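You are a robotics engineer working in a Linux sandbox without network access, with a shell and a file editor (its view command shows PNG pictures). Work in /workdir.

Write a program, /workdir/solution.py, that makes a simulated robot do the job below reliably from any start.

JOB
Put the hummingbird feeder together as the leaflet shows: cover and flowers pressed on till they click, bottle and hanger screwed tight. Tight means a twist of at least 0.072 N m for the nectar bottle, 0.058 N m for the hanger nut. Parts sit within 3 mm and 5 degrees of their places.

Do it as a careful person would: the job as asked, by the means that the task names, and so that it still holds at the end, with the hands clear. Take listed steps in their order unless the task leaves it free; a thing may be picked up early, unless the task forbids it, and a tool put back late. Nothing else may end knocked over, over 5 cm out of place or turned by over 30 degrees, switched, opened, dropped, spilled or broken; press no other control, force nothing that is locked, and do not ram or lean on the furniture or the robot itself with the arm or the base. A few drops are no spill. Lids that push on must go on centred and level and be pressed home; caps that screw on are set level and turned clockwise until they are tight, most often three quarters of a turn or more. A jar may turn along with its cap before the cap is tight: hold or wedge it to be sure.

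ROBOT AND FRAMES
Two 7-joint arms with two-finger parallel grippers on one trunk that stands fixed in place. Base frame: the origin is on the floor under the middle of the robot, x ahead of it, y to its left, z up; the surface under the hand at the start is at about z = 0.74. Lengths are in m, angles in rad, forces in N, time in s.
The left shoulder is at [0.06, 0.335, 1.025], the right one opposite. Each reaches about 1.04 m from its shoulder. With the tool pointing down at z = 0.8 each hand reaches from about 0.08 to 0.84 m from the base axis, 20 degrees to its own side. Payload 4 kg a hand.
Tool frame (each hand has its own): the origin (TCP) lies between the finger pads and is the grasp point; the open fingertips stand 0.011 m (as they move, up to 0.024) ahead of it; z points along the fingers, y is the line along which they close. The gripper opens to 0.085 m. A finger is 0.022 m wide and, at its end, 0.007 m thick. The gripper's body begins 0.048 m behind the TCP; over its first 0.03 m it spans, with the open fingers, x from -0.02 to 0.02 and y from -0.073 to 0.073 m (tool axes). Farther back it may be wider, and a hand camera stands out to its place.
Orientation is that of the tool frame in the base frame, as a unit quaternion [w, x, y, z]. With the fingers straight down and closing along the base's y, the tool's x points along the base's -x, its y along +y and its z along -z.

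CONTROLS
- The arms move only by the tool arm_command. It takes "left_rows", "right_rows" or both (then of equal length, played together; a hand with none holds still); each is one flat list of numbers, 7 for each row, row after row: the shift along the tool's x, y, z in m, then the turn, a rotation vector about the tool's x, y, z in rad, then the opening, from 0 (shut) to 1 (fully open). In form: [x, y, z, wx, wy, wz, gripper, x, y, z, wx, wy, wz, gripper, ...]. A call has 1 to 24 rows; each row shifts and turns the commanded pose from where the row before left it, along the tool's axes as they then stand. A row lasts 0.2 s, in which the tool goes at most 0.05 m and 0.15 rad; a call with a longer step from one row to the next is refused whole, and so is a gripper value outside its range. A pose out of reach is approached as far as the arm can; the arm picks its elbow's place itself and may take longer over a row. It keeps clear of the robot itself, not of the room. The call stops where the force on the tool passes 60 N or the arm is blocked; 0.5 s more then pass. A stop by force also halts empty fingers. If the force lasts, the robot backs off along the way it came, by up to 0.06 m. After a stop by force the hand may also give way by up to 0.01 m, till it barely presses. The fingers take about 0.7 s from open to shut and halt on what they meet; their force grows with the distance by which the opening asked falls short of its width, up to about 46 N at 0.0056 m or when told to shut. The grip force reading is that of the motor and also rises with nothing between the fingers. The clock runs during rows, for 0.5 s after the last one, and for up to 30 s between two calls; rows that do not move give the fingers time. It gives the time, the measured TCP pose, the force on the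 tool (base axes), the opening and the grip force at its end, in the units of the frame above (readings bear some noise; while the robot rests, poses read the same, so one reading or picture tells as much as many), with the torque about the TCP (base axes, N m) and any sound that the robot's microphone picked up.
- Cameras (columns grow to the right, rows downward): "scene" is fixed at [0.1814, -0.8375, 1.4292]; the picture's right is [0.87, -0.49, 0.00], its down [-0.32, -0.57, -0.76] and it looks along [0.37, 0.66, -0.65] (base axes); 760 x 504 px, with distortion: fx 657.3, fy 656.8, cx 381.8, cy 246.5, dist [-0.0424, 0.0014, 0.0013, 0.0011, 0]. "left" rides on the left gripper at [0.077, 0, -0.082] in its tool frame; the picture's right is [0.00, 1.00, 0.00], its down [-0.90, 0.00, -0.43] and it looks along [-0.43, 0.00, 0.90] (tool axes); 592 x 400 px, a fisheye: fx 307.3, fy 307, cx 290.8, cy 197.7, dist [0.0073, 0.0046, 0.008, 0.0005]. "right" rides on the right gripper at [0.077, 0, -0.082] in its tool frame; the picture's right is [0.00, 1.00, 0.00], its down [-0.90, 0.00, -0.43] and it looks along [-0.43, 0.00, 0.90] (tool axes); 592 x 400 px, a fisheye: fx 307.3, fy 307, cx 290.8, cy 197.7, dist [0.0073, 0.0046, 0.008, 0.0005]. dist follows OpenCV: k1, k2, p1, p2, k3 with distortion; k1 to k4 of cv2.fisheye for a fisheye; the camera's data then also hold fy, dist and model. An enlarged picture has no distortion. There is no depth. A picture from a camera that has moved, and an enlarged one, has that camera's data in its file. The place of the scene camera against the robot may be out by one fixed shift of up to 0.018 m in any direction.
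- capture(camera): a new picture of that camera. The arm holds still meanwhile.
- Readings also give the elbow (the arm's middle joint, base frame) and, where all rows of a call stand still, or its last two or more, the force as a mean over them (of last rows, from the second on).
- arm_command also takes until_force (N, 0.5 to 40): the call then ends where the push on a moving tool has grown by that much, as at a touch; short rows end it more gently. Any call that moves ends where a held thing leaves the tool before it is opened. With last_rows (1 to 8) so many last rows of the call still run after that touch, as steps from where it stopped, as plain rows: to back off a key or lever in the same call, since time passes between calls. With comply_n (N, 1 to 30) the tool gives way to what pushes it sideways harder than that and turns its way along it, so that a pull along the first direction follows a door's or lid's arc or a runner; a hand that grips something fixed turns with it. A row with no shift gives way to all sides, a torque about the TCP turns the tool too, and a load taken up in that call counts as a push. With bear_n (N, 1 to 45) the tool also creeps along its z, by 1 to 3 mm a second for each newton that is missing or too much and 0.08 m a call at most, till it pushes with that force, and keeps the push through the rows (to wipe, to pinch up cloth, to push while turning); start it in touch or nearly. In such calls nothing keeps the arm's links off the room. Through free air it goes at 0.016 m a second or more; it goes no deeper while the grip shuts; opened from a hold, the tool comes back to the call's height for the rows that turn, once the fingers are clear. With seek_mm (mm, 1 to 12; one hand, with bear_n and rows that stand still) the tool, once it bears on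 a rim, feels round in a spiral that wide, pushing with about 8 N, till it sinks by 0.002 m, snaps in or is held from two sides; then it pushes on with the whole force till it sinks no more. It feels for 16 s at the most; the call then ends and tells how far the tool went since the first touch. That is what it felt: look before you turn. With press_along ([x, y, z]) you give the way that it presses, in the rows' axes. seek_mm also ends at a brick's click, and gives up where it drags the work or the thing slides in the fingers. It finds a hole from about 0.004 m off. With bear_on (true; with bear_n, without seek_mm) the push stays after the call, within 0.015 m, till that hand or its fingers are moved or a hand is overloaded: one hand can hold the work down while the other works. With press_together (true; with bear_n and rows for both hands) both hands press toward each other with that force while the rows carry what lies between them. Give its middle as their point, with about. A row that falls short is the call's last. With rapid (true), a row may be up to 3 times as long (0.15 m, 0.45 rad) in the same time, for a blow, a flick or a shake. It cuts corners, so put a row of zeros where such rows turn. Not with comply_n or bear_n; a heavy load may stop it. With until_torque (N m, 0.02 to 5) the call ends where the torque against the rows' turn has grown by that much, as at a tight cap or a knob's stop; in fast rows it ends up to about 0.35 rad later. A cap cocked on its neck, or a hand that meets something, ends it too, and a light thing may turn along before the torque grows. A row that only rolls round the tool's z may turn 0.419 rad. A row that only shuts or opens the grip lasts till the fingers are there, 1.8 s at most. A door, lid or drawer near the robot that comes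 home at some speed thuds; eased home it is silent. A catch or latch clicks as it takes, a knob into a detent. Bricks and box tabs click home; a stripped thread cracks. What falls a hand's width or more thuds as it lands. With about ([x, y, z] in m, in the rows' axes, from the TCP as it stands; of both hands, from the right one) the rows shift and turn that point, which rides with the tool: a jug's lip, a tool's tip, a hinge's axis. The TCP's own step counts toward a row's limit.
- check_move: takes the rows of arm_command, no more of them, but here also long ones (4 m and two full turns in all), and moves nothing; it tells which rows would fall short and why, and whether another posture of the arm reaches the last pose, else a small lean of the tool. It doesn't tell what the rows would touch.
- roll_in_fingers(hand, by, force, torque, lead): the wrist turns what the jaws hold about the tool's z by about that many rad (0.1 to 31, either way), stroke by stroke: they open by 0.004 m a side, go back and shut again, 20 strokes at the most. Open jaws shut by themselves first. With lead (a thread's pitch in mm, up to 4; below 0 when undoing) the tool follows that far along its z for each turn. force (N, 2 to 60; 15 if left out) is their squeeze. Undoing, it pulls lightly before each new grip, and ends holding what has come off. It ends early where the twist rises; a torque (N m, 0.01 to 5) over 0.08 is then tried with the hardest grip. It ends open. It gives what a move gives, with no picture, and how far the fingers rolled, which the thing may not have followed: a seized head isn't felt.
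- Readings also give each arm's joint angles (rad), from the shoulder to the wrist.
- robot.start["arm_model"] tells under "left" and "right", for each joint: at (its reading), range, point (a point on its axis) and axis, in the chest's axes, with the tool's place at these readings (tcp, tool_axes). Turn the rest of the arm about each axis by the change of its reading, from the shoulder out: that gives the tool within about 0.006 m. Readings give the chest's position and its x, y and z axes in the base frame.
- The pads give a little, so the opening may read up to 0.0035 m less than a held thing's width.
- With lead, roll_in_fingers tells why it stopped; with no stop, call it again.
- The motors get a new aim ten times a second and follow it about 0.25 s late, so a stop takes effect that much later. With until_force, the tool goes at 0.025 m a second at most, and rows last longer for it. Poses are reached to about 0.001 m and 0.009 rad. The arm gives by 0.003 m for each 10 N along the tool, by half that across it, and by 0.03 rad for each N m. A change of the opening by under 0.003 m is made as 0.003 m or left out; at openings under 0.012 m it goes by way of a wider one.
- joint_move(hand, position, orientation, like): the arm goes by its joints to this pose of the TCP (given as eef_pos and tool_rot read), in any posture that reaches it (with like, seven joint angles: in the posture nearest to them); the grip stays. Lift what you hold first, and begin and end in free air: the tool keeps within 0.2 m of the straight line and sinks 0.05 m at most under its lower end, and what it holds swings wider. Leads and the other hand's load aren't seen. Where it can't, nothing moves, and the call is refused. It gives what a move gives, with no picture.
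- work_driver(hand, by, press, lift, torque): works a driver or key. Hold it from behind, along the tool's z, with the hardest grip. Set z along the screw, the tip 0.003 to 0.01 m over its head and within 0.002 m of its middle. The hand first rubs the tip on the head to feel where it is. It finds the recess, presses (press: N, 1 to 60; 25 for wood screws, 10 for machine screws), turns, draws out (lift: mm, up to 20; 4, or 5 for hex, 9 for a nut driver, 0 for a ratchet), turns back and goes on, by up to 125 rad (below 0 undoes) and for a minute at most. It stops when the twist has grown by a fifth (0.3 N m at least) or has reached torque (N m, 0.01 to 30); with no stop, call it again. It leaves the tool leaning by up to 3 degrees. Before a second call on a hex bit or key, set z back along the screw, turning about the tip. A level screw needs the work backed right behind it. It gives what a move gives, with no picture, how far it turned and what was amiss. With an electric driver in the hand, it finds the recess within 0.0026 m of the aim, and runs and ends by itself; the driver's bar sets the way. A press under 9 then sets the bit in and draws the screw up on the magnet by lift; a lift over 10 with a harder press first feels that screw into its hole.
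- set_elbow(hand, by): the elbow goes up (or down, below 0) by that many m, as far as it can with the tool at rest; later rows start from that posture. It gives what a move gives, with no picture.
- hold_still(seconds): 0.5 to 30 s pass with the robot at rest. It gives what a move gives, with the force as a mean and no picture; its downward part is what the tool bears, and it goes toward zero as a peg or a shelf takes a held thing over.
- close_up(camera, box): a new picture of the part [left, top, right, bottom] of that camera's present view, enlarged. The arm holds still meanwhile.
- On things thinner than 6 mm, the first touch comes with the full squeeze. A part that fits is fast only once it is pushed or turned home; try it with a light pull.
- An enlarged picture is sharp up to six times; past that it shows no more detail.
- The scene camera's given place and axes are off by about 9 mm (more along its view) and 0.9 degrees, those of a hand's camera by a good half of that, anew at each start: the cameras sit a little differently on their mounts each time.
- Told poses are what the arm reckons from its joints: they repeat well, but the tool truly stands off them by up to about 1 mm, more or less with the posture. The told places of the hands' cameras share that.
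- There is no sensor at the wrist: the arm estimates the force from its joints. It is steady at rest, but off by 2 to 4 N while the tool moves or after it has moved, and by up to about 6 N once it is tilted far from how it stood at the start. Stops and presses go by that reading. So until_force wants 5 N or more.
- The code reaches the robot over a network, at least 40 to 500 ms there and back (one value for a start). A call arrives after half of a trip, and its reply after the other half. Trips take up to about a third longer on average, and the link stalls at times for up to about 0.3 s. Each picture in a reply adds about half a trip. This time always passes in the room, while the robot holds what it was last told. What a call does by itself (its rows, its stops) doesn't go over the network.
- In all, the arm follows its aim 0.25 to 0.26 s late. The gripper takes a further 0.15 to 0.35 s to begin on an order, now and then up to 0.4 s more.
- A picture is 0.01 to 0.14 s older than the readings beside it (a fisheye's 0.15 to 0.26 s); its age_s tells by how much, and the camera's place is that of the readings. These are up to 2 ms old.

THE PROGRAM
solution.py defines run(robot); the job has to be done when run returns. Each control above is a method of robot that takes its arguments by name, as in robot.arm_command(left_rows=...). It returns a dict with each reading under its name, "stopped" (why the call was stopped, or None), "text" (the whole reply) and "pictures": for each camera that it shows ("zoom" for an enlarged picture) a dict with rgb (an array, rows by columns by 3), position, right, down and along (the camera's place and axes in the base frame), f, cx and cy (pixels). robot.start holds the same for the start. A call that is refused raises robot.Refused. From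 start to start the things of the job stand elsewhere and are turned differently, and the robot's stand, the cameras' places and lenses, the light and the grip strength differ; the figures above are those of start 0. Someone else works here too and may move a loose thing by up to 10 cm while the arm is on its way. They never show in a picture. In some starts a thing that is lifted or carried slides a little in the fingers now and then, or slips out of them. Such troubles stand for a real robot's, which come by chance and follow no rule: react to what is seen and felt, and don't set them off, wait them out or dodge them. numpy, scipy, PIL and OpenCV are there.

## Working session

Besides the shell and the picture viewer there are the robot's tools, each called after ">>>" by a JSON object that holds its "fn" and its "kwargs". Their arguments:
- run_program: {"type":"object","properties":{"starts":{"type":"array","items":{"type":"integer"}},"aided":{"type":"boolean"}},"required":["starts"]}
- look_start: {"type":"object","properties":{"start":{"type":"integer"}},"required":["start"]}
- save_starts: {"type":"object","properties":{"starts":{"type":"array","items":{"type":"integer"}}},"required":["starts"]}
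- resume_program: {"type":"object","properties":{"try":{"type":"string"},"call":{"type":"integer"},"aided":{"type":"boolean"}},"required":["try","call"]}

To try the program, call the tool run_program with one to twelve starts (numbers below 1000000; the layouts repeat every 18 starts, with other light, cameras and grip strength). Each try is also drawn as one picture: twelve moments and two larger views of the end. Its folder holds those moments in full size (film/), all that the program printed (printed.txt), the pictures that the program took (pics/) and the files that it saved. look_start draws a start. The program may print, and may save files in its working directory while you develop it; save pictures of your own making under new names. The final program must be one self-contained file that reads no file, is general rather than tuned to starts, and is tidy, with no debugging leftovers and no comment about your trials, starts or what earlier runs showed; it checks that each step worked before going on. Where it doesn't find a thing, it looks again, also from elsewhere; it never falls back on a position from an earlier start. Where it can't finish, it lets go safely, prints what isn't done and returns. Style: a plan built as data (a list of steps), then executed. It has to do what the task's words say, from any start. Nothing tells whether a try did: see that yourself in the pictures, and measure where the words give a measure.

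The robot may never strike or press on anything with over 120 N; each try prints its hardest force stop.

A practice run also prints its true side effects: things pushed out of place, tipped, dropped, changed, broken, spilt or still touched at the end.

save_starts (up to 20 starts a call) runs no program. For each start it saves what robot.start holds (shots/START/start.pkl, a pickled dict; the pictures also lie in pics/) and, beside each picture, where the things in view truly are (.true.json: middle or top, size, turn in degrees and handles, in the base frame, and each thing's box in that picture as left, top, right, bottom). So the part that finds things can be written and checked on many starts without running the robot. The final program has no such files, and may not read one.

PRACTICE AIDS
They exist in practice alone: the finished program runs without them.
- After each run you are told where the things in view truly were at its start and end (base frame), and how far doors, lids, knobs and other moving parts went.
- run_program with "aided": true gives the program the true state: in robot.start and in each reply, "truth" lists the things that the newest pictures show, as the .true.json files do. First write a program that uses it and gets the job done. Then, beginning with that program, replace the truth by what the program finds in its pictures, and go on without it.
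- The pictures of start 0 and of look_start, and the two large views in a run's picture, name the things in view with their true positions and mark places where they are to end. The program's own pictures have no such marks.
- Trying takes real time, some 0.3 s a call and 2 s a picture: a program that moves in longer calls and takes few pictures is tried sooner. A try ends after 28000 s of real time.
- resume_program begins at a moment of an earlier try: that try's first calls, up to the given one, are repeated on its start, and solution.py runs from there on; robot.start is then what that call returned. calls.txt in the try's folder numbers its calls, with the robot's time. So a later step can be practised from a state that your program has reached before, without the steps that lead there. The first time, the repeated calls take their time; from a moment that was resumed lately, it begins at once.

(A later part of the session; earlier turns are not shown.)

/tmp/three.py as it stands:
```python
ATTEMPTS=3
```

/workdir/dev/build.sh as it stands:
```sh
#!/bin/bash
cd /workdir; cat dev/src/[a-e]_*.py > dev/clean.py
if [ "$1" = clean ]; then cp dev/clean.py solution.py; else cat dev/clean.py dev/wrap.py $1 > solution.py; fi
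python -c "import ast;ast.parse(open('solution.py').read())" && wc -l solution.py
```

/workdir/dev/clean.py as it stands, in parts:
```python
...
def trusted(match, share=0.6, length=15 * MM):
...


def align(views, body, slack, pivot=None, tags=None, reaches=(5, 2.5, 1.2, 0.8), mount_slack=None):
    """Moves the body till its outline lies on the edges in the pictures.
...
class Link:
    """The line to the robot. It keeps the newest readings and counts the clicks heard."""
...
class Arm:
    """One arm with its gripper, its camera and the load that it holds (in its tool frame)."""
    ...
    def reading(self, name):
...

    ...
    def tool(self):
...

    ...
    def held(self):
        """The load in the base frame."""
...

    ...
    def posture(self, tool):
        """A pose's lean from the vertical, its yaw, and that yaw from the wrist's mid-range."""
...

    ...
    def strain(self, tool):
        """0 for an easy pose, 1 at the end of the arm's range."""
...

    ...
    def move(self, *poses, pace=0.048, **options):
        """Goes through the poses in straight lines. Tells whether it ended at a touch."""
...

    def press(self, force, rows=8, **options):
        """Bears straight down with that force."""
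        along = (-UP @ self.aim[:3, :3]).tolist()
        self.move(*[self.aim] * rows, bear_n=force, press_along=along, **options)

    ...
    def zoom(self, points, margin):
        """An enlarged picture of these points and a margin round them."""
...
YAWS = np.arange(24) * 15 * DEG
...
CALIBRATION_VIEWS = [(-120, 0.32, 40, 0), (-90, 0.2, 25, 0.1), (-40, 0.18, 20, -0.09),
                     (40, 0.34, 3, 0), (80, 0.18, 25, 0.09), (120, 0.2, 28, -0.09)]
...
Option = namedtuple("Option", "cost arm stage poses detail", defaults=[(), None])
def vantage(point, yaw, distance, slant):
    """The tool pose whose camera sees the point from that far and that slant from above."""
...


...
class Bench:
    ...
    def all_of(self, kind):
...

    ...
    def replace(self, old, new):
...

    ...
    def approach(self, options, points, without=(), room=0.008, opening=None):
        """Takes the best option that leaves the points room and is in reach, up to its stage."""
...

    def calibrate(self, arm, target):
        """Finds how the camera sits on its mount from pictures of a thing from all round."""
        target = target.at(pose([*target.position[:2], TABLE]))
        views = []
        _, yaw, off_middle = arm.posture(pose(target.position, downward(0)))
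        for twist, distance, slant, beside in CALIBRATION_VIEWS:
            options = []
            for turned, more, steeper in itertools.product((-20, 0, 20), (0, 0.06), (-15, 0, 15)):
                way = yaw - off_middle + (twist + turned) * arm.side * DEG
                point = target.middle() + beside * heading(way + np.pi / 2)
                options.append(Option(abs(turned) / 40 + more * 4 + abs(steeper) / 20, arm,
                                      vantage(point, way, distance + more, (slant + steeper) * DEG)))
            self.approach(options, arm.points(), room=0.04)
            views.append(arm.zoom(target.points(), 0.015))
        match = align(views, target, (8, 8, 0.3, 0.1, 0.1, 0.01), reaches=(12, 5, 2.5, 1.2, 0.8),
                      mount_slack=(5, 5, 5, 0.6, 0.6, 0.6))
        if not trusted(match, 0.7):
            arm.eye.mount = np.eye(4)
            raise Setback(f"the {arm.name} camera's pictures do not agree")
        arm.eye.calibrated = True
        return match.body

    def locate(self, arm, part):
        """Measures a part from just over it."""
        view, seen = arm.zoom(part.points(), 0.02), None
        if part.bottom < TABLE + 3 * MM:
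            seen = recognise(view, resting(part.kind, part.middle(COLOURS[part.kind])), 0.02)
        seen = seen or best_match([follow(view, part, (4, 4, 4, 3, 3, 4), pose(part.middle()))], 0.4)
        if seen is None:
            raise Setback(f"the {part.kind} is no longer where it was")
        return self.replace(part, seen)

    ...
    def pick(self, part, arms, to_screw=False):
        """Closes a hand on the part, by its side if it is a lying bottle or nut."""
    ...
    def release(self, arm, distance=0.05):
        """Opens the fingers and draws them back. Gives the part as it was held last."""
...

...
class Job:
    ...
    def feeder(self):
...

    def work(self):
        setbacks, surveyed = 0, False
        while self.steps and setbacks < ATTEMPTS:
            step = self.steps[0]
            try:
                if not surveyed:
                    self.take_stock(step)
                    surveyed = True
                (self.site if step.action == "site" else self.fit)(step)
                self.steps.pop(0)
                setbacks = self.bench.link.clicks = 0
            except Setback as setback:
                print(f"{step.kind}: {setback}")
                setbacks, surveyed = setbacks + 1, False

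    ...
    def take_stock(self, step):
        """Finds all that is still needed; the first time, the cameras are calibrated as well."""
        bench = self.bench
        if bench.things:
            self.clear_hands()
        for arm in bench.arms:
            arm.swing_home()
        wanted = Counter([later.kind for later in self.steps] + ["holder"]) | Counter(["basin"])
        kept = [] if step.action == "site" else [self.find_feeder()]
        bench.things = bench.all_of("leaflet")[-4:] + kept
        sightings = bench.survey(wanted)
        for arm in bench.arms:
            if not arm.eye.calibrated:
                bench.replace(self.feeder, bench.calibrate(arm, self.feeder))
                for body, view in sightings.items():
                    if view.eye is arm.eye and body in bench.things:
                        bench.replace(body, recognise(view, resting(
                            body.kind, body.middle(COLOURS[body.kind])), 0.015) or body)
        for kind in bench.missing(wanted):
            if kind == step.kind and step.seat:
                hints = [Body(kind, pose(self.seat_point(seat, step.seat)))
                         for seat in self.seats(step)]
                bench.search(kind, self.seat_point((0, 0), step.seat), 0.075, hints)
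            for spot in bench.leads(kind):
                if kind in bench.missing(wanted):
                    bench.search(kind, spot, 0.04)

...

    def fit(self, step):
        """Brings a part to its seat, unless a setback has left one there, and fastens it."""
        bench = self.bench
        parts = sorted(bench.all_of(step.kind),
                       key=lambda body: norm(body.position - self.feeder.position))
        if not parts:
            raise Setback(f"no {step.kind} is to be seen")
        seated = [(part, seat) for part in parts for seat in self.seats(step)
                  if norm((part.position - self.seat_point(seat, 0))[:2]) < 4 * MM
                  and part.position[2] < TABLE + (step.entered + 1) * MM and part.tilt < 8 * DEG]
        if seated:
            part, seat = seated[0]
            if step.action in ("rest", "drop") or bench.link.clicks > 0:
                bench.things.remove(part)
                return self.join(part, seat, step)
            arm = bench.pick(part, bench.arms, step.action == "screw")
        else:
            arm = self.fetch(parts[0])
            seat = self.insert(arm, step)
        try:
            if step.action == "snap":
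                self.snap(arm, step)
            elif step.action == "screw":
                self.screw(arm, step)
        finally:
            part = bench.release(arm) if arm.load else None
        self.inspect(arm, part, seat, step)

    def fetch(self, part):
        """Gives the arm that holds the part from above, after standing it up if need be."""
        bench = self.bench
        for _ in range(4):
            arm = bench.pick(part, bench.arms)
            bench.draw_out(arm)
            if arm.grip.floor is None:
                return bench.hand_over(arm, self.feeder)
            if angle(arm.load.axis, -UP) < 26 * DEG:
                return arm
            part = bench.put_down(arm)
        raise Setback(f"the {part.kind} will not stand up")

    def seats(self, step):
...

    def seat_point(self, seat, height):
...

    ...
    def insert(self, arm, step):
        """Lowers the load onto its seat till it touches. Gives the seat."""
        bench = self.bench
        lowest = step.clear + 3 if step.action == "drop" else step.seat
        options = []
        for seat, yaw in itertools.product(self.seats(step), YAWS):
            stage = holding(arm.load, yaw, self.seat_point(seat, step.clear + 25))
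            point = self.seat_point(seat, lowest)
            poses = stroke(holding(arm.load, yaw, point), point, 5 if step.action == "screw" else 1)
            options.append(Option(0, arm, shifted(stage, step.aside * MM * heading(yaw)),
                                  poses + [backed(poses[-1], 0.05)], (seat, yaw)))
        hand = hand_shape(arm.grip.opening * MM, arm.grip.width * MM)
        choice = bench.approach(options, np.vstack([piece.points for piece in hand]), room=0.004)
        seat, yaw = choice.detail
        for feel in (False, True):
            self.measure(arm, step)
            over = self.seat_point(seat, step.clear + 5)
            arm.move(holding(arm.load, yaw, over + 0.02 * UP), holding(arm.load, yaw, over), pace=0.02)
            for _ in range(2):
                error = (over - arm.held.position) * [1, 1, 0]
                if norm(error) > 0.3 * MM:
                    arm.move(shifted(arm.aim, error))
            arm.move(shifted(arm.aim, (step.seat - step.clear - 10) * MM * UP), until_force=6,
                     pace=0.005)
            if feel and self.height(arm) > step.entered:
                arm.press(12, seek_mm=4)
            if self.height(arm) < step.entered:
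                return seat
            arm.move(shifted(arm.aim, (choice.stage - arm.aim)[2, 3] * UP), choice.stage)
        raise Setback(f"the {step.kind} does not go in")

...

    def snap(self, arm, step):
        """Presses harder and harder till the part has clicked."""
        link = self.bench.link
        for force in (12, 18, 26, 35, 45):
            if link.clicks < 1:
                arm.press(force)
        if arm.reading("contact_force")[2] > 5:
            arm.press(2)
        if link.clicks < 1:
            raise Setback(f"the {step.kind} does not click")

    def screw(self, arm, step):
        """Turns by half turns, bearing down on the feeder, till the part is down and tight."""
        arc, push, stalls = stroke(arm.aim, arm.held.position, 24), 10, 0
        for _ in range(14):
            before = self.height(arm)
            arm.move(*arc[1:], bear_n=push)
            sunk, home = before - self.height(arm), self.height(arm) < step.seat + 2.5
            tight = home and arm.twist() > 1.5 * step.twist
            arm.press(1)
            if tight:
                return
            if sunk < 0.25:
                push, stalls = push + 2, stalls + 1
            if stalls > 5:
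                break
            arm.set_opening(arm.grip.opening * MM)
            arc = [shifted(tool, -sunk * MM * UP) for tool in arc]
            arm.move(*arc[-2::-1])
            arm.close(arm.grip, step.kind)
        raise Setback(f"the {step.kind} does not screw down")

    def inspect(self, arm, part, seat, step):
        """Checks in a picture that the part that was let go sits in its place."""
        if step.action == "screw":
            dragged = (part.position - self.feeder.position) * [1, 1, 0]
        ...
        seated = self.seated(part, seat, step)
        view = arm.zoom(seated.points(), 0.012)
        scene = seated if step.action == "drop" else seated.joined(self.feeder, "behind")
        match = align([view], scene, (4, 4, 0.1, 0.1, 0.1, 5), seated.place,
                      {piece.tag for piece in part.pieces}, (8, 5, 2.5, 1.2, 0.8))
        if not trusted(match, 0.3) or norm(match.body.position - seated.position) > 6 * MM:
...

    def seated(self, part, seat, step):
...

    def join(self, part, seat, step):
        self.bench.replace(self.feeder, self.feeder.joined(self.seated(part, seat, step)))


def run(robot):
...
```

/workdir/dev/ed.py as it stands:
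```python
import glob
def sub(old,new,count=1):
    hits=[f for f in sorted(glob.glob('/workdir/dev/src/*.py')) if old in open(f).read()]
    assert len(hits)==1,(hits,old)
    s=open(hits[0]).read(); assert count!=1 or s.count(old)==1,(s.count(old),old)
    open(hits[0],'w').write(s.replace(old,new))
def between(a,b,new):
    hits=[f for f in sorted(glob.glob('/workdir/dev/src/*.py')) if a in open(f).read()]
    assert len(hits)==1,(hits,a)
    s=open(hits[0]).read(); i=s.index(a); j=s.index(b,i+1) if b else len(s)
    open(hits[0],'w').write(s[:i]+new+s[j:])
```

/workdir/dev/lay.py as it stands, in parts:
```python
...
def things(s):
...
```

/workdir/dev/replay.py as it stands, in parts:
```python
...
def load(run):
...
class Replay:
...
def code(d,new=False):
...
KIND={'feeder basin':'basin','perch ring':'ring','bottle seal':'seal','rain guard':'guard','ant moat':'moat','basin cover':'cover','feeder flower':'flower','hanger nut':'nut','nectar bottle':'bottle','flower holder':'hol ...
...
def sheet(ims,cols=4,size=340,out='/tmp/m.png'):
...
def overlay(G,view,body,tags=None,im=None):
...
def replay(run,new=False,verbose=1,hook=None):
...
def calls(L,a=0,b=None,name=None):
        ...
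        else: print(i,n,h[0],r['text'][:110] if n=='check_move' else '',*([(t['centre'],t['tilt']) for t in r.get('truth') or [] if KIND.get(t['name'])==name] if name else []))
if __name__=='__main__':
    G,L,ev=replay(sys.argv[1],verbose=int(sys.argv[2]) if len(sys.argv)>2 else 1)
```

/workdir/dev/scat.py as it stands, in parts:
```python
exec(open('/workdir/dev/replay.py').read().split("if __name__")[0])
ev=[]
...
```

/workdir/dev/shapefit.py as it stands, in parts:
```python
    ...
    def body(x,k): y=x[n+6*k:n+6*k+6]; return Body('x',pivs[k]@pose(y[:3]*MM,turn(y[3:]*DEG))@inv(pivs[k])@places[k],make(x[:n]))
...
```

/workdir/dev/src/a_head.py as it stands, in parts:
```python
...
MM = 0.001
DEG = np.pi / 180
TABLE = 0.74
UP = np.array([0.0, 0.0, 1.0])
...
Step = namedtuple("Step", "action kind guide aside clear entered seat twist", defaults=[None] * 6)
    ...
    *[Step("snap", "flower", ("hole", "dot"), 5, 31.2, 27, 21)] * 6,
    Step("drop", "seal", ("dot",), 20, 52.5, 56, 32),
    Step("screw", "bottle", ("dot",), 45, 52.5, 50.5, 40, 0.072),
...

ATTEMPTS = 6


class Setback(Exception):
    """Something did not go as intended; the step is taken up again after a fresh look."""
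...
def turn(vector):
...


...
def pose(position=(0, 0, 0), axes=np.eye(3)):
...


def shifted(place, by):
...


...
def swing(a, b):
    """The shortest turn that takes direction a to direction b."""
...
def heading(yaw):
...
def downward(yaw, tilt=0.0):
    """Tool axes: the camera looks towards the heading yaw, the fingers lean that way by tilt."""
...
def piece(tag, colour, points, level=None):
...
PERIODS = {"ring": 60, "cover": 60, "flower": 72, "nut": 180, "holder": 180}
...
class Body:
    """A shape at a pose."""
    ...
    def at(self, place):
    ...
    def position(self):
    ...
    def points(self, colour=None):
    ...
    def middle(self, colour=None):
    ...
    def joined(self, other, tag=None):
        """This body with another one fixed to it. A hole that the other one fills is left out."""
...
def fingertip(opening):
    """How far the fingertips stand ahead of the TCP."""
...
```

>>> {"fn": "run_program", "kwargs": {"starts": [0,1,3,4], "aided": true}}

```text
start 0: the program ran to its end; ended at 1092 s after 662 calls; force stops 0; side effects: none; picture: runs/027_start0/film.png
truly, at the start (base frame, m): feeder basin middle [0.565, -0.093, 0.754], turned 106.0 degrees; perch ring middle [0.592, 0.154, 0.747], turned -82.0 degrees; bottle seal middle [0.348, 0.043, 0.744], turned 19.0 degrees; rain guard middle [0.555, -0.487, 0.757], turned 106.0 degrees; ant moat middle [0.36, 0.14, 0.75], turned -116.0 degrees; basin cover middle [0.59, -0.272, 0.756], turned -98.0 degrees; feeder flower middle [0.421, -0.021, 0.751], turned -92.0 degrees; feeder flower middle [0.332, -0.085, 0.751], turned -121.0 degrees; feeder flower middle [0.335, -0.404, 0.751], turned -162.0 degrees; feeder flower middle [0.443, -0.129, 0.751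], turned 30.0 degrees; feeder flower middle [0.373, -0.132, 0.751], turned 9.0 degrees; feeder flower middle [0.45, -0.075, 0.751], turned -143.0 degrees; nectar bottle middle [0.389, 0.348, 0.769], turned 166.0 degrees; hanger nut middle [0.513, 0.368, 0.748], turned -44.0 degrees; flower holder middle [0.435, -0.295, 0.749], turned -90.0 degrees; leaflet middle [0.81, -0.142, 0.873], turned -88.0 degrees
truly, at the end (base frame, m): feeder basin middle [0.564, -0.052, 0.754], turned 155.0 degrees; perch ring middle [0.564, -0.052, 0.753], turned -28.0 degrees; bottle seal middle [0.564, -0.052, 0.776], turned 56.0 degrees; rain guard middle [0.564, -0.052, 0.899], turned -52.0 degrees; ant moat middle [0.565, -0.053, 0.926], turned 87.0 degrees; basin cover middle [0.564, -0.052, 0.777], turned -55.0 degrees; feeder flower middle [0.539, -0.016, 0.772], turned -46.0 degrees; feeder flower middle [0.52, -0.056, 0.772], turned -130.0 degrees; feeder flower middle [0.609, -0.048, 0.772], turned -114.0 degrees; feeder flower middle [0.59, -0.089, 0.772], turned 105.0 degrees; feeder flower middle [0.583, -0.012, 0.772], turned 59.0 degrees; feeder flower middle [0.546, -0.093, 0.772], turned -99.0 degrees; nectar bottle middle [0.564, -0.052, 0.862], turned -27.0 degrees; hanger nut middle [0.564, -0.052, 0.955], turned -59.0 degrees; flower holder middle [0.435, -0.295, 0.749], turned -90.0 degrees
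seal: the seal is not in its place
bottle: the part slipped out of the fingers
nut: the part slipped out of the fingers
nut: the part slipped out of the fingers
The feeder is together.
calls 662 time 1092.1

start 1: the program ran to its end; ended at 135 s after 127 calls; force stops 0; side effects: none; picture: runs/027_start1/film.png
truly, at the start (base frame, m): feeder basin middle [0.662, -0.068, 0.754], turned -105.0 degrees; perch ring middle [0.653, 0.132, 0.747], turned 87.0 degrees; bottle seal middle [0.428, -0.251, 0.744], turned -72.0 degrees; rain guard middle [0.562, -0.494, 0.757], turned -126.0 degrees; ant moat middle [0.523, 0.129, 0.75], turned -9.0 degrees; basin cover middle [0.773, -0.244, 0.756], turned -99.0 degrees; feeder flower middle [0.475, -0.095, 0.751], turned -127.0 degrees; feeder flower middle [0.657, -0.376, 0.751], turned 100.0 degrees; feeder flower middle [0.453, -0.361, 0.751], turned -45.0 degrees; feeder flower middle [0.801, -0.378, 0.751], turned -94.0 degrees; feeder flower middle [0.529, -0.022, 0.751], turned 105.0 degrees; feeder flower middle [0.473, -0.033, 0.751], turned 18.0 degrees; nectar bottle middle [0.894, 0.178, 0.769], turned 12.0 degrees; hanger nut middle [0.606, 0.259, 0.748], turned -94.0 degrees; flower holder middle [0.535, -0.295, 0.749], turned -90.0 degrees
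truly, at the end (base frame, m): feeder basin middle [0.662, -0.068, 0.754], turned -105.0 degrees; perch ring middle [0.653, 0.132, 0.747], turned 87.0 degrees; bottle seal middle [0.428, -0.251, 0.744], turned -72.0 degrees; rain guard middle [0.562, -0.494, 0.757], turned -126.0 degrees; ant moat middle [0.523, 0.129, 0.75], turned -9.0 degrees; basin cover middle [0.773, -0.244, 0.756], turned -99.0 degrees; feeder flower middle [0.475, -0.095, 0.751], turned -127.0 degrees; feeder flower middle [0.657, -0.376, 0.751], turned 100.0 degrees; feeder flower middle [0.453, -0.361, 0.751], turned -45.0 degrees; feeder flower middle [0.801, -0.378, 0.751], turned -94.0 degrees; feeder flower middle [0.529, -0.022, 0.751], turned 105.0 degrees; feeder flower middle [0.473, -0.033, 0.751], turned 18.0 degrees; nectar bottle middle [0.894, 0.178, 0.769], turned 12.0 degrees; hanger nut middle [0.606, 0.259, 0.748], turned -94.0 degrees; flower holder middle [0.535, -0.295, 0.749], turned -90.0 degrees
basin: no free way within reach
basin: no free way within reach
basin: no free way within reach
Not done: basin, ring, cover, flower, flower, flower, flower, flower, flower, seal, bottle, guard, moat, nut
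calls 127 time 134.7

start 3: the program ran to its end; ended at 668 s after 476 calls; force stops 0; side effects: none; picture: runs/027_start3/film.png
truly, at the start (base frame, m): feeder basin middle [0.556, 0.079, 0.754], turned -86.0 degrees; perch ring middle [0.587, 0.306, 0.747], turned 166.0 degrees; bottle seal middle [0.627, 0.581, 0.744], turned -96.0 degrees; rain guard middle [0.564, -0.371, 0.757], turned 58.0 degrees; ant moat middle [0.837, 0.424, 0.75], turned -163.0 degrees; basin cover middle [0.628, -0.132, 0.756], turned -83.0 degrees; feeder flower middle [0.653, -0.255, 0.751], turned -119.0 degrees; feeder flower middle [0.505, -0.035, 0.751], turned -72.0 degrees; feeder flower middle [0.359, -0.143, 0.751], turned -169.0 degrees; feeder flower middle [0.449, 0.034, 0.751], turned -172.0 degrees; feeder flower middle [0.726, 0.098, 0.751], turned -134.0 degrees; feeder flower middle [0.752, -0.083, 0.751], turned 83.0 degrees; nectar bottle middle [0.547, 0.494, 0.769], turned -162.0 degrees; hanger nut middle [0.405, 0.359, 0.748], turned 32.0 degrees; flower holder middle [0.485, -0.145, 0.749], turned -90.0 degrees
truly, at the end (base frame, m): feeder basin middle [0.556, 0.084, 0.754], turned -87.0 degrees; perch ring middle [0.555, 0.083, 0.753], turned 169.0 degrees; bottle seal middle [0.557, 0.085, 0.776], turned -100.0 degrees; rain guard middle [0.564, -0.371, 0.757], turned 58.0 degrees; ant moat middle [0.837, 0.424, 0.75], turned -163.0 degrees; basin cover middle [0.556, 0.084, 0.777], turned -76.0 degrees; feeder flower middle [0.588, 0.116, 0.772], turned -180.0 degrees; feeder flower middle [0.567, 0.041, 0.772], turned -64.0 degrees; feeder flower middle [0.545, 0.128, 0.772], turned -105.0 degrees; feeder flower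 middle [0.524, 0.053, 0.772], turned -166.0 degrees; feeder flower middle [0.599, 0.072, 0.772], turned -121.0 degrees; feeder flower middle [0.512, 0.097, 0.772], turned 81.0 degrees; nectar bottle middle [0.547, 0.494, 0.769], turned -162.0 degrees; hanger nut middle [0.405, 0.359, 0.748], turned 32.0 degrees
seal: the seal is not in its place
seal: no seal is to be seen
seal: no seal is to be seen
Not done: seal, bottle, guard, moat, nut
calls 476 time 668.3

start 4: the program ran to its end; ended at 563 s after 452 calls; force stops 0; side effects: none; picture: runs/027_start4/film.png
truly, at the start (base frame, m): feeder basin middle [0.544, -0.09, 0.754], turned 1.0 degrees; perch ring middle [0.618, 0.193, 0.747], turned -41.0 degrees; bottle seal middle [0.403, 0.127, 0.744], turned 128.0 degrees; rain guard middle [0.62, -0.454, 0.757], turned -16.0 degrees; ant moat middle [0.428, 0.051, 0.75], turned -15.0 degrees; basin cover middle [0.672, -0.285, 0.756], turned -74.0 degrees; feeder flower middle [0.418, -0.011, 0.751], turned -48.0 degrees; feeder flower middle [0.377, -0.129, 0.751], turned -26.0 degrees; feeder flower middle [0.486, -0.455, 0.751], turned -89.0 degrees; feeder flower middle [0.411, -0.078, 0.751], turned -144.0 degrees; feeder flower middle [0.382, -0.404, 0.751], turned 152.0 degrees; feeder flower middle [0.443, -0.161, 0.751], turned -121.0 degrees; nectar bottle middle [0.721, -0.054, 0.769], turned -92.0 degrees; hanger nut middle [0.658, 0.377, 0.748], turned 7.0 degrees; flower holder middle [0.485, -0.295, 0.749], turned -90.0 degrees
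truly, at the end (base frame, m): feeder basin middle [0.552, -0.088, 0.754], turned 2.0 degrees; perch ring middle [0.552, -0.088, 0.753], turned -69.0 degrees; bottle seal middle [0.554, -0.087, 0.784], turned 129.0 degrees; rain guard middle [0.62, -0.454, 0.757], turned -16.0 degrees; ant moat middle [0.428, 0.051, 0.75], turned -15.0 degrees; basin cover middle [0.552, -0.088, 0.777], turned -74.0 degrees; feeder flower middle [0.583, -0.056, 0.772], turned -47.0 degrees; feeder flower middle [0.565, -0.131, 0.772], turned -21.0 degrees; feeder flower middle [0.508, -0.077, 0.772], turned -93.0 degrees; feeder flower middle [0.54, -0.045, 0.772], turned -139.0 degrees; feeder flower middle [0.596, -0.099, 0.772], turned 93.0 degrees; feeder flower middle [0.521, -0.12, 0.772], turned -120.0 degrees; nectar bottle middle [0.721, -0.054, 0.769], turned -92.0 degrees; hanger nut middle [0.658, 0.377, 0.748], turned 7.0 degrees; flower holder middle [0.485, -0.295, 0.749], turned -90.0 degrees
ring: the ring has shifted in the fingers
seal: the seal has shifted in the fingers
seal: the seal is not in its place
seal: no free way within reach
Not done: seal, bottle, guard, moat, nut
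calls 452 time 562.8
```

```bash
cd /workdir; cat > /tmp/a.py <<'E'
exec(open('/workdir/dev/replay.py').read().split("if __name__")[0])
ims=[]
for run in ('027_start0','027_start3','027_start4'):
    G,L,ev=replay(run,verbose=0)
    E=[e for e in ev if e['kind']=='seal' and e['who'] in('measure','locate','inspect') or e['kind']=='ring' and e['who']=='measure' and run[-1]=='4']
    last={e['n']:e for e in E}
    for n,e in last.items():
        print(e['line'])
        if e['who']=='locate' and e['m'].missed<0.02: continue
        v=e['views'][0]; v.screens=v.screens[:1]; im=overlay(G,v,e['m'].body,e['tags']); cv2.putText(im,f'{run[-1]}:{n}',(8,30),0,1,(255,255,255),2); ims.append(im)
sheet(ims,5,340)
E
python /tmp/a.py
```

```text
>>> [283] seal: the seal is not in its place
>>> [376] bottle: the part slipped out of the fingers
>>> [525] nut: the part slipped out of the fingers
>>> [559] nut: the part slipped out of the fingers
>>> [662] The feeder is together.
267 locate seal [0.349 0.045 0.74 ] tilt 0.0 moved [-0.1 -0.1 -0. ] fit 182/6 err [ 1.3  1.7 -0. ] tilt 0
275 measure seal [ 0.55  -0.049  0.817] tilt 0.4 moved [ 0.6 -0.4 -0. ] fit 132/1 err [ 2.  -0.1 -0.1] tilt 0
283 inspect seal [ 0.562 -0.051  0.772] tilt 0.0 moved [-6.6  1.3  0. ] fit 78/107 err [ -4.7   0.2 -17. ] tilt 5
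>>> [285] seal: the seal is not in its place
>>> [379] seal: no seal is to be seen
>>> [473] seal: no seal is to be seen
log ends
269 locate seal [0.627 0.581 0.74 ] tilt 0.0 moved [ 0.  -0.3 -0. ] fit 185/0 err [-0.3 -0.1 -0. ] tilt 0
277 measure seal [0.557 0.103 0.817] tilt 0.7 moved [-0.4  0.5 -0. ] fit 124/2 err [-0.3 -0.5 -0.4] tilt 0
285 inspect seal [0.556 0.085 0.772] tilt 0.0 moved [1.1 0.3 0. ] fit 42/145 err [-0.6 -0.2  0. ] tilt 0
>>> [99] ring: the ring has shifted in the fingers
>>> [325] seal: the seal has shifted in the fingers
>>> [382] seal: the seal is not in its place
>>> [449] seal: no free way within reach
log ends
99 measure ring [ 0.545 -0.09   0.794] tilt 6.3 moved [ 2.2  1.1 -0.5] fit 536/1113 err [ 0.5 -0.2 10.3] tilt 3
152 measure ring [ 0.55  -0.088  0.794] tilt 0.4 moved [-3.1  0.3  0.1] fit 1437/190 err [ 0.1 -0.4  0.7] tilt 0
317 locate seal [0.403 0.127 0.74 ] tilt 0.0 moved [-0.2 -0.3 -0. ] fit 186/0 err [-0.3  0.1 -0. ] tilt 0
325 measure seal [ 0.552 -0.067  0.818] tilt 0.0 moved [0. 0. 0.] fit 0/126 err [  64.6 -188.7   78.4] tilt 0
366 locate seal [0.487 0.123 0.74 ] tilt 0.0 moved [-0.  -0.2 -0. ] fit 185/1 err [-0.3  0.5 -0. ] tilt 0
374 measure seal [ 0.569 -0.079  0.82 ] tilt 1.7 moved [ 2.  -0.1 -1.8] fit 123/1 err [-1.5 -0.7  1.7] tilt 0
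382 inspect seal [ 0.558 -0.084  0.772] tilt 0.0 moved [5.4 3.3 0. ] fit 85/101 err [ 3.7  2.6 -8. ] tilt 29
```

View /tmp/m.png

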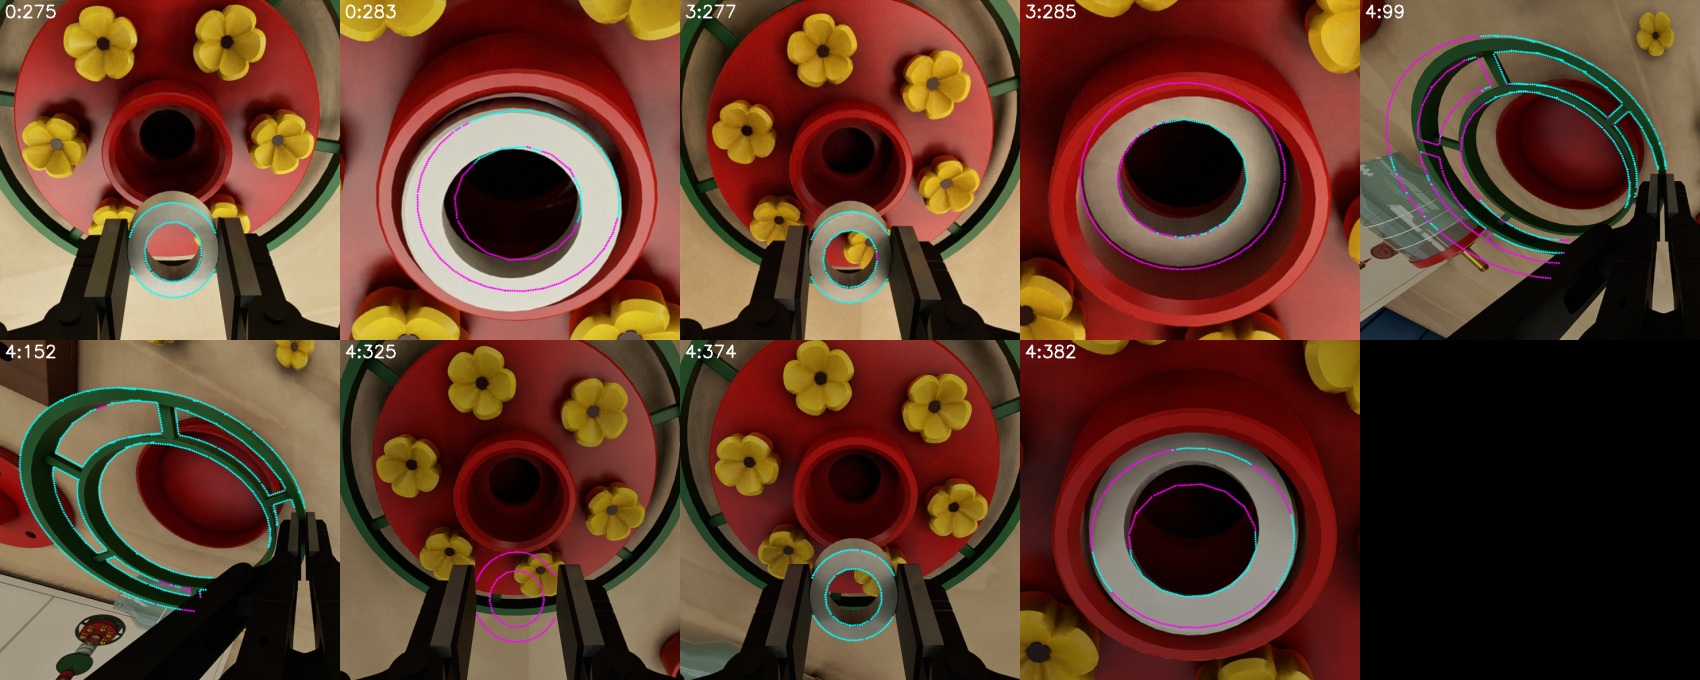

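```bash
cd /workdir; cat > /tmp/a.py <<'E'
exec(open('/workdir/dev/replay.py').read().split("if __name__")[0])
d,L=load('027_start4'); calls(L,317,326,'seal'); print([L[i][2].get('left_finger_force') for i in range(318,325)])
d,L=load('027_start0'); print(); calls(L,362,378,'bottle'); print(); calls(L,508,527,'nut'); print(); calls(L,550,561,'nut')
print(L[376][2]['stopped'])
d,L=load('027_start1'); print(); calls(L,60,100)
E
python /tmp/a.py | cut -c1-170
```

```text
317 close_up l  ([0.403, 0.127, 0.744], 0)
319  l 2  403.1 127.2 824.0 F 0 0 0 w 48.0  
320  l 2 until_f=10 403.0 126.7 764.5 F 1 0 1 w 48.0  
321  l 1  403.0 126.7 764.4 F 1 0 1 w 28.8  
323  l 11  552.0 -67.4 842.4 F 1 1 -1 w 28.8  
325 close_up l  ([0.487, 0.122, 0.744], 0)
[None, 0.1, 0.0, 0.1, None, 0.0, 0.0]

363  l 24  380.6 7.2 869.4 F 1 1 1 w 55.6  
365  r 13  381.7 -1.0 998.6 F 1 2 -1 w 40.0  
367 close_up r  ([0.381, 0.0, 0.885], 0)
369  r 2  381.4 1.2 998.8 F 0 2 -1 w 40.0  
370  r 2 until_f=10 382.2 1.0 938.7 F 0 3 0 w 40.0  
371  r 1  382.6 1.4 938.7 F -1 0 0 w 25.2  
372  l 1  380.5 7.5 869.6 F 0 2 1 w 74.4  
373  l 3  379.6 107.9 869.9 F 1 -1 -2 w 74.4  
374  l 20  380.2 460.3 1059.7 F 0 0 -1 w 74.4  
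376  r 11  489.7 -112.3 939.0 F 1 1 -2 w 0.0  the held thing left the tool; the commanded pose is now the 
377  l 1  380.3 459.8 1059.6 F 0 0 0 w 85.2  

508  l 4  564.4 -52.9 976.5 F 1 1 2 w 43.6  
509  l 1  564.4 -52.9 976.9 F 1 1 2 w 43.6  
510  l 1  563.6 -52.4 976.6 F 2 0 2 w 43.6  
511  l 8 until_f=6 564.1 -52.6 943.6 F 0 -2 1 w 43.6 touch 
512  l 1  564.1 -52.6 943.5 F 0 -1 0 w 58.4  
513  l 2  563.7 -52.9 993.0 F 2 -2 1 w 58.4  
515 close_up l  ([0.513, 0.368, 0.748], 108)
517  l 13  504.6 362.3 827.1 F 0 -1 0 w 35.6  
519 close_up l  ([0.513, 0.368, 0.748], 108)
521  l 2  505.9 360.3 826.0 F 0 0 0 w 35.6  
522  l 2 until_f=10 518.4 374.3 769.3 F 1 0 1 w 35.6  
523  l 1  518.6 374.5 769.5 F 1 0 1 w 20.8  
525  l 22  511.8 333.6 787.3 F 1 0 1 w 0.0  the held thing left the tool; the commanded pose is now the 
526  r 1  380.7 -460.7 1060.0 F 1 1 -1 w 53.6  

550  r 12  380.0 -459.4 1059.5 F 0 2 0 w 85.2  
551  l 7  485.9 335.0 826.8 F -1 -1 1 w 35.6  
553 close_up l  ([0.494, 0.339, 0.748], 108)
555  l 2  484.4 334.5 826.9 F 0 -1 1 w 35.6  
556  l 2 until_f=10 502.0 343.8 768.8 F 0 -2 0 w 35.6  
557  l 1  501.9 343.9 768.9 F 0 -2 0 w 20.8  
559  l 23  481.1 196.5 789.6 F 2 1 0 w 0.0  the held thing left the tool; the commanded pose is now the 
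560  r 1  380.1 -459.2 1059.4 F 1 1 -1 w 85.2  
stopped in row 6 (right hand): the held thing left the tool; the commanded pose is now the measured one

60  l 6  460.2 300.1 1060.3 F 0 1 2 w 85.3  
62 capture l 
63 close_up l 
64 close_up l 
65 close_up l 
66 close_up l 
67  r 6  459.4 -299.8 1060.9 F -1 -1 1 w 85.3  
69 capture r 
70 close_up r 
71 close_up r 
72 close_up r 
73 close_up r 
74 close_up r 
76  r 12  380.4 -459.5 1060.5 F 0 0 2 w 85.3  
77  l 12  551.1 -89.7 935.5 F 1 1 0 w 85.3  
79 close_up l 
81  l 7  594.4 2.1 854.7 F 0 0 0 w 85.3  
83 close_up l 
84  r 1  380.4 -459.4 1060.5 F 0 0 2 w 85.3  
85  l 1  593.9 1.8 854.6 F 0 0 0 w 85.3  
86  l 15  380.2 459.4 1060.3 F 1 0 1 w 85.3  
87 join l 0  380.0 460.2 1060.2 F 0 0 1 w 85.3  
88 join r 0  380.3 -459.4 1060.5 F -1 0 1 w 85.3  
89  l 14  640.7 270.5 1060.4 F -1 1 2 w 85.3  
91 capture l 
92 close_up l 
93 close_up l 
94 close_up l 
95  r 14  639.9 -269.7 1059.8 F 0 -1 0 w 85.3  
97 capture r 
98 close_up r 
99 close_up r 
```

```bash
cd /workdir; ls shots | tr '\n' ' '; ls shots/1 shots/1/pics; cat > /tmp/a.py <<'E'
exec(open('/workdir/dev/replay.py').read().split("if __name__")[0])
G=code('',True); globals().update({k:v for k,v in G.items() if k[0]!='_' and k not in('load','code','calls','show')})
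d,L=load('027_start1'); link=Link(Replay(L)); arms=[Arm(link,n) for n in('left','right')]
for s in range(18):
    T=[]
    for f in glob.glob(f'/workdir/shots/{s}/pics/*.true.json'):
        j=json.load(open(f)); T+=j if isinstance(j,list) else j.get('things',j.get('truth'))
    P={KIND.get(t['name']):np.array(t['centre']) for t in T}
    out=[]
    for arm in arms:
        p=P['basin']; _,yaw,off=arm.posture(pose(p,downward(0))); r=[]
        for twist,distance,slant,beside in CALIBRATION_VIEWS:
            c=[]
            for turned,more,steeper in itertools.product((-20,0,20),(0,0.06),(-15,0,15)):
                way=yaw-off+(twist+turned)*arm.side*DEG
                st=arm.strain(vantage(p+beside*heading(way+np.pi/2),way,distance+more,(slant+steeper)*DEG))
                if st<1: c.append(st+abs(turned)/40+more*4+abs(steeper)/20)
            r.append('%.1f'%min(c) if c else '---')
        out.append('%.2f '%norm((p-arm.shoulder)[:2])+' '.join(r))
    print(s,np.round(P['basin'][:2],2),' | '.join(out),'ring',np.round(P['ring'][:2],2),'cover',np.round(P['cover'][:2],2))
E
python /tmp/a.py
```

```text
0 1 10 11 12 13 14 15 16 17 2 3 4 5 6 7 8 9 shots/1:
pics
start.pkl

shots/1/pics:
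000_left.json
000_left.png
000_left.true.json
000_right.json
000_right.png
000_right.true.json
000_scene.json
000_scene.png
000_scene.true.json
0 [ 0.56 -0.09] 0.66 0.1 0.0 1.4 0.1 1.9 0.1 | 0.56 0.0 0.0 0.0 0.0 0.0 0.0 ring [0.59 0.15] cover [ 0.59 -0.27]
1 [ 0.66 -0.07] 0.72 0.0 0.0 --- 0.8 --- 0.1 | 0.66 0.0 1.8 0.0 0.1 0.0 1.7 ring [0.65 0.13] cover [ 0.77 -0.24]
2 [ 0.54 -0.  ] 0.59 0.0 0.0 0.0 0.0 0.2 0.1 | 0.58 0.0 0.4 0.0 0.0 0.0 0.2 ring [0.58 0.22] cover [ 0.61 -0.18]
3 [0.56 0.08] 0.56 0.0 0.0 0.0 0.0 0.0 0.1 | 0.65 0.0 1.9 0.0 0.0 0.0 1.5 ring [0.59 0.31] cover [ 0.63 -0.13]
4 [ 0.54 -0.09] 0.64 0.1 0.0 0.9 0.0 1.3 0.1 | 0.54 0.0 0.0 0.0 0.0 0.0 0.0 ring [0.62 0.19] cover [ 0.67 -0.28]
5 [ 0.42 -0.03] 0.51 0.0 0.0 0.0 0.0 0.2 0.1 | 0.47 0.0 0.0 0.0 0.0 0.0 0.0 ring [0.45 0.19] cover [ 0.58 -0.17]
6 [0.55 0.01] 0.59 0.0 0.0 0.0 0.0 0.1 0.1 | 0.60 0.0 0.7 0.0 0.0 0.0 0.5 ring [0.7  0.31] cover [ 0.73 -0.12]
7 [ 0.57 -0.03] 0.62 0.0 0.0 0.6 0.0 0.8 0.1 | 0.59 0.0 0.5 0.0 0.0 0.0 0.3 ring [0.59 0.21] cover [ 0.59 -0.22]
8 [ 0.66 -0.06] 0.72 0.0 0.0 --- 0.8 --- 0.1 | 0.66 0.0 1.9 0.0 0.2 0.0 1.8 ring [0.72 0.18] cover [ 0.71 -0.22]
9 [ 0.6  -0.11] 0.71 0.2 0.0 --- 0.8 --- 0.1 | 0.59 0.0 0.5 0.0 0.0 0.0 0.3 ring [0.47 0.09] cover [ 0.6  -0.32]
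10 [0.61 0.03] 0.63 0.0 0.0 0.7 0.0 0.8 0.1 | 0.66 0.0 1.8 0.0 0.1 0.0 1.7 ring [0.64 0.26] cover [ 0.63 -0.16]
11 [0.52 0.09] 0.52 0.0 0.0 0.0 0.0 0.0 0.1 | 0.63 0.1 1.4 0.0 0.0 0.0 1.0 ring [0.48 0.41] cover [ 0.46 -0.44]
12 [ 0.54 -0.14] 0.68 0.4 0.0 1.9 0.4 2.2 0.1 | 0.52 0.0 0.0 0.0 0.0 0.0 0.0 ring [0.59 0.14] cover [ 0.6  -0.32]
13 [ 0.58 -0.02] 0.63 0.0 0.0 0.7 0.0 0.9 0.1 | 0.61 0.0 0.8 0.0 0.0 0.0 0.7 ring [0.7  0.24] cover [ 0.72 -0.19]
14 [ 0.57 -0.1 ] 0.67 0.2 0.0 1.5 0.2 2.1 0.1 | 0.56 0.0 0.0 0.0 0.0 0.0 0.0 ring [0.64 0.11] cover [ 0.71 -0.31]
15 [0.53 0.09] 0.53 0.0 0.0 0.0 0.0 0.0 0.1 | 0.64 0.1 1.7 0.0 0.0 0.0 1.3 ring [0.65 0.27] cover [ 0.64 -0.1 ]
16 [ 0.52 -0.03] 0.58 0.0 0.0 0.0 0.0 0.2 0.1 | 0.55 0.0 0.0 0.0 0.0 0.0 0.0 ring [0.6  0.15] cover [ 0.58 -0.34]
17 [ 0.44 -0.08] 0.56 0.0 0.0 0.0 0.0 0.5 0.1 | 0.46 0.0 0.0 0.0 0.0 0.0 0.0 ring [0.6  0.13] cover [ 0.65 -0.2 ]
```

```bash
cd /workdir; cat > /tmp/e.py <<'E'
exec(open('/workdir/dev/ed.py').read())
sub('''                (self.site if step.action == "site" else self.fit)(step)''','''                getattr(self, step.action)(step)''')
between('''    def fit(self, step):''','''    def fetch(self, part):''','''    def rest(self, step):
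        """Lets a part down to where it rests by its own weight."""
        part, seat = self.in_seat(step)
        if part:
            return self.join(part, seat, step)
        arm, seat = self.bring(step)
        self.inspect(arm, self.bench.release(arm), seat, step)

    def snap(self, step):
        """Presses a part in, harder and harder, till it has clicked."""
        bench = self.bench
        part, seat = self.in_seat(step)
        if part and bench.link.clicks > 0:
            return self.join(part, seat, step)
        arm, seat = (bench.pick(part, bench.arms), seat) if part else self.bring(step)
        try:
            for force in (12, 18, 26, 35, 45):
                if bench.link.clicks < 1:
                    arm.press(force)
            if arm.reading("contact_force")[2] > 5:
                arm.press(2)
        finally:
            part = arm.load and bench.release(arm)
        if bench.link.clicks < 1:
            raise Setback(f"the {step.kind} does not click")
        self.inspect(arm, part, seat, step)

    def tamp(self, step):
        """Drops the seal into the collar, pushes it down with the fingertips and feels it there."""
        bench, seat = self.bench, (0, 0)
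        if any(norm(part.position - self.seat_point(seat, step.seat)) > 0.024
               for part in bench.all_of(step.kind)):
            bench.release(self.bring(step)[0], 0.025)
        over = self.seat_point(seat, step.clear + 15) + fingertip(TAMPING) * UP
        arm = bench.approach([Option(0, arm, pose(over, downward(yaw)))
                              for arm in bench.arms for yaw in YAWS],
                             bench.arms[0].points(TAMPING), opening=TAMPING).arm
        arm.centre(over)
        top = arm.aim
        arm.move(shifted(top, (step.seat - step.clear - 10) * MM * UP), until_force=6, pace=0.005)
        arm.press(12)
        thickness = arm.tool[2, 3] - fingertip(TAMPING) - self.seat_point(seat, step.seat)[2]
        arm.move(top)
        seal = Body(step.kind, np.eye(4))
        if abs(thickness - seal.points()[:, 2].max()) > 2.5 * MM:
            raise Setback(f"the {step.kind} is not felt in its place")
        bench.things = [body for body in bench.things if body.kind != step.kind]
        self.join(seal, seat, step)

    def screw(self, step):
        """Sets a part on its thread and turns it tight."""
        bench = self.bench
        part, seat = self.in_seat(step)
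        arm, seat = (bench.pick(part, bench.arms, True), seat) if part else self.bring(step)
        try:
            self.tighten(arm, step)
        finally:
            part = arm.load and bench.release(arm)
        dragged = (part.position - self.feeder.position) * [1, 1, 0]
        bench.replace(self.feeder, self.feeder.at(shifted(self.feeder.place, dragged)))
        self.inspect(arm, part, seat, step)

    def in_seat(self, step):
        """A part that a setback has left in a seat, and that seat; None for both if there is none."""
        for part, seat in itertools.product(self.bench.all_of(step.kind), self.seats(step)):
            offset = part.position - self.seat_point(seat, step.entered + 1)
            if norm(offset[:2]) < 4 * MM and offset[2] < 0 and part.tilt < 8 * DEG:
                return part, seat
        return None, None

    def bring(self, step):
        """Takes the nearest part to a seat. Gives the arm, which still holds it, and the seat."""
        parts = self.bench.all_of(step.kind)
        if not parts:
            raise Setback(f"no {step.kind} is to be seen")
        arm = self.fetch(min(parts, key=lambda part: norm(part.position - self.feeder.position)))
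        return arm, self.insert(arm, step)

''')
between('''    def snap(self, arm, step):''','''        """Turns by half turns''','''    def tighten(self, arm, step):
''')
sub('''        lowest = step.clear + 3 if step.action == "drop" else step.seat''','''        lowest = step.clear + 3 if step.action == "tamp" else step.seat''')
sub('''        scene = seated if step.action == "drop" else seated.joined(self.feeder, "behind")
        match = align([view], scene, (4, 4, 0.1, 0.1, 0.1, 5), seated.place,
                      {piece.tag for piece in part.pieces}, (8, 5, 2.5, 1.2, 0.8))''','''        match = align([view], seated.joined(self.feeder, "behind"), (4, 4, 0.1, 0.1, 0.1, 5),
                      seated.place, {piece.tag for piece in part.pieces}, (8, 5, 2.5, 1.2, 0.8))''')
sub('''Step("drop", "seal"''','''Step("tamp", "seal"''')
sub('''            for _ in range(2):
                error = (over - arm.held.position) * [1, 1, 0]
                if norm(error) > 0.3 * MM:
                    arm.move(shifted(arm.aim, error))
''','''            arm.centre(over)
''')
sub('''    def press(self, force, rows=8, **options):''','''    def centre(self, point):
        """Corrects the last move till the load, or else the TCP, is right over a point."""
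        for _ in range(2):
            error = (point - (self.held.position if self.load else self.tool[:3, 3])) * [1, 1, 0]
            if norm(error) > 0.3 * MM:
                self.move(shifted(self.aim, error))

    def press(self, force, rows=8, **options):''')
sub('''    def join(self, part, seat, step):
''','''    def join(self, part, seat, step):
        if part in self.bench.things:
            self.bench.things.remove(part)
''')
sub('''ATTEMPTS = 6
''','''TAMPING = 7 * MM
ATTEMPTS = 8
''')
# calibration target
sub('''                bench.replace(self.feeder, bench.calibrate(arm, self.feeder))
''','''                bench.calibrate(arm)
''')
between('''    def calibrate(self, arm, target):''','''    def locate(self, arm, part):''','''    def calibrate(self, arm):
        """Finds how the camera sits on its mount from pictures of a large part from all round."""
        large = [body for body in self.things if body.kind in ("basin", "ring", "cover")]
        if not large:
            raise Setback("none of the large parts is to be seen")
        target = min(large, key=lambda body: norm((body.position - arm.shoulder)[:2])
                     - 0.08 * (body.kind == "basin"))
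        level = pose([*target.position[:2], TABLE],
                     turn(swing(target.axis, UP)) @ target.place[:3, :3])
        target, views = self.replace(target, target.at(level)), []
        _, yaw, off_middle = arm.posture(pose(target.position, downward(0)))
        for twist, distance, slant, beside in CALIBRATION_VIEWS:
            options = []
            for turned, more, steeper, share in itertools.product((-20, 0, 20), (0, 0.06),
                                                                  (-15, 0, 15), (1, 0.5, 0)):
                way = yaw - off_middle + (twist + turned) * arm.side * DEG
                point = target.middle() + share * beside * heading(way + np.pi / 2)
                cost = abs(turned) / 40 + more * 4 + abs(steeper) / 20 + 2 * (1 - share)
                options.append(Option(cost, arm, vantage(point, way, distance + more,
                                                         (slant + steeper) * DEG)))
            self.approach(options, arm.points(), room=0.04)
            views.append(arm.zoom(target.points(), 0.015))
        match = align(views, target, (8, 8, 0.3, 0.1, 0.1, 5 if target.kind in PERIODS else 0.01),
                      reaches=(12, 5, 2.5, 1.2, 0.8), mount_slack=(5, 5, 5, 0.6, 0.6, 0.6))
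        if not trusted(match, 0.7):
            arm.eye.mount = np.eye(4)
            raise Setback(f"the {arm.name} camera's pictures do not agree")
        arm.eye.calibrated = True
        self.replace(target, match.body)

''')
E
python /tmp/e.py; dev/build.sh /tmp/three.py
```

```text
1722 solution.py
```

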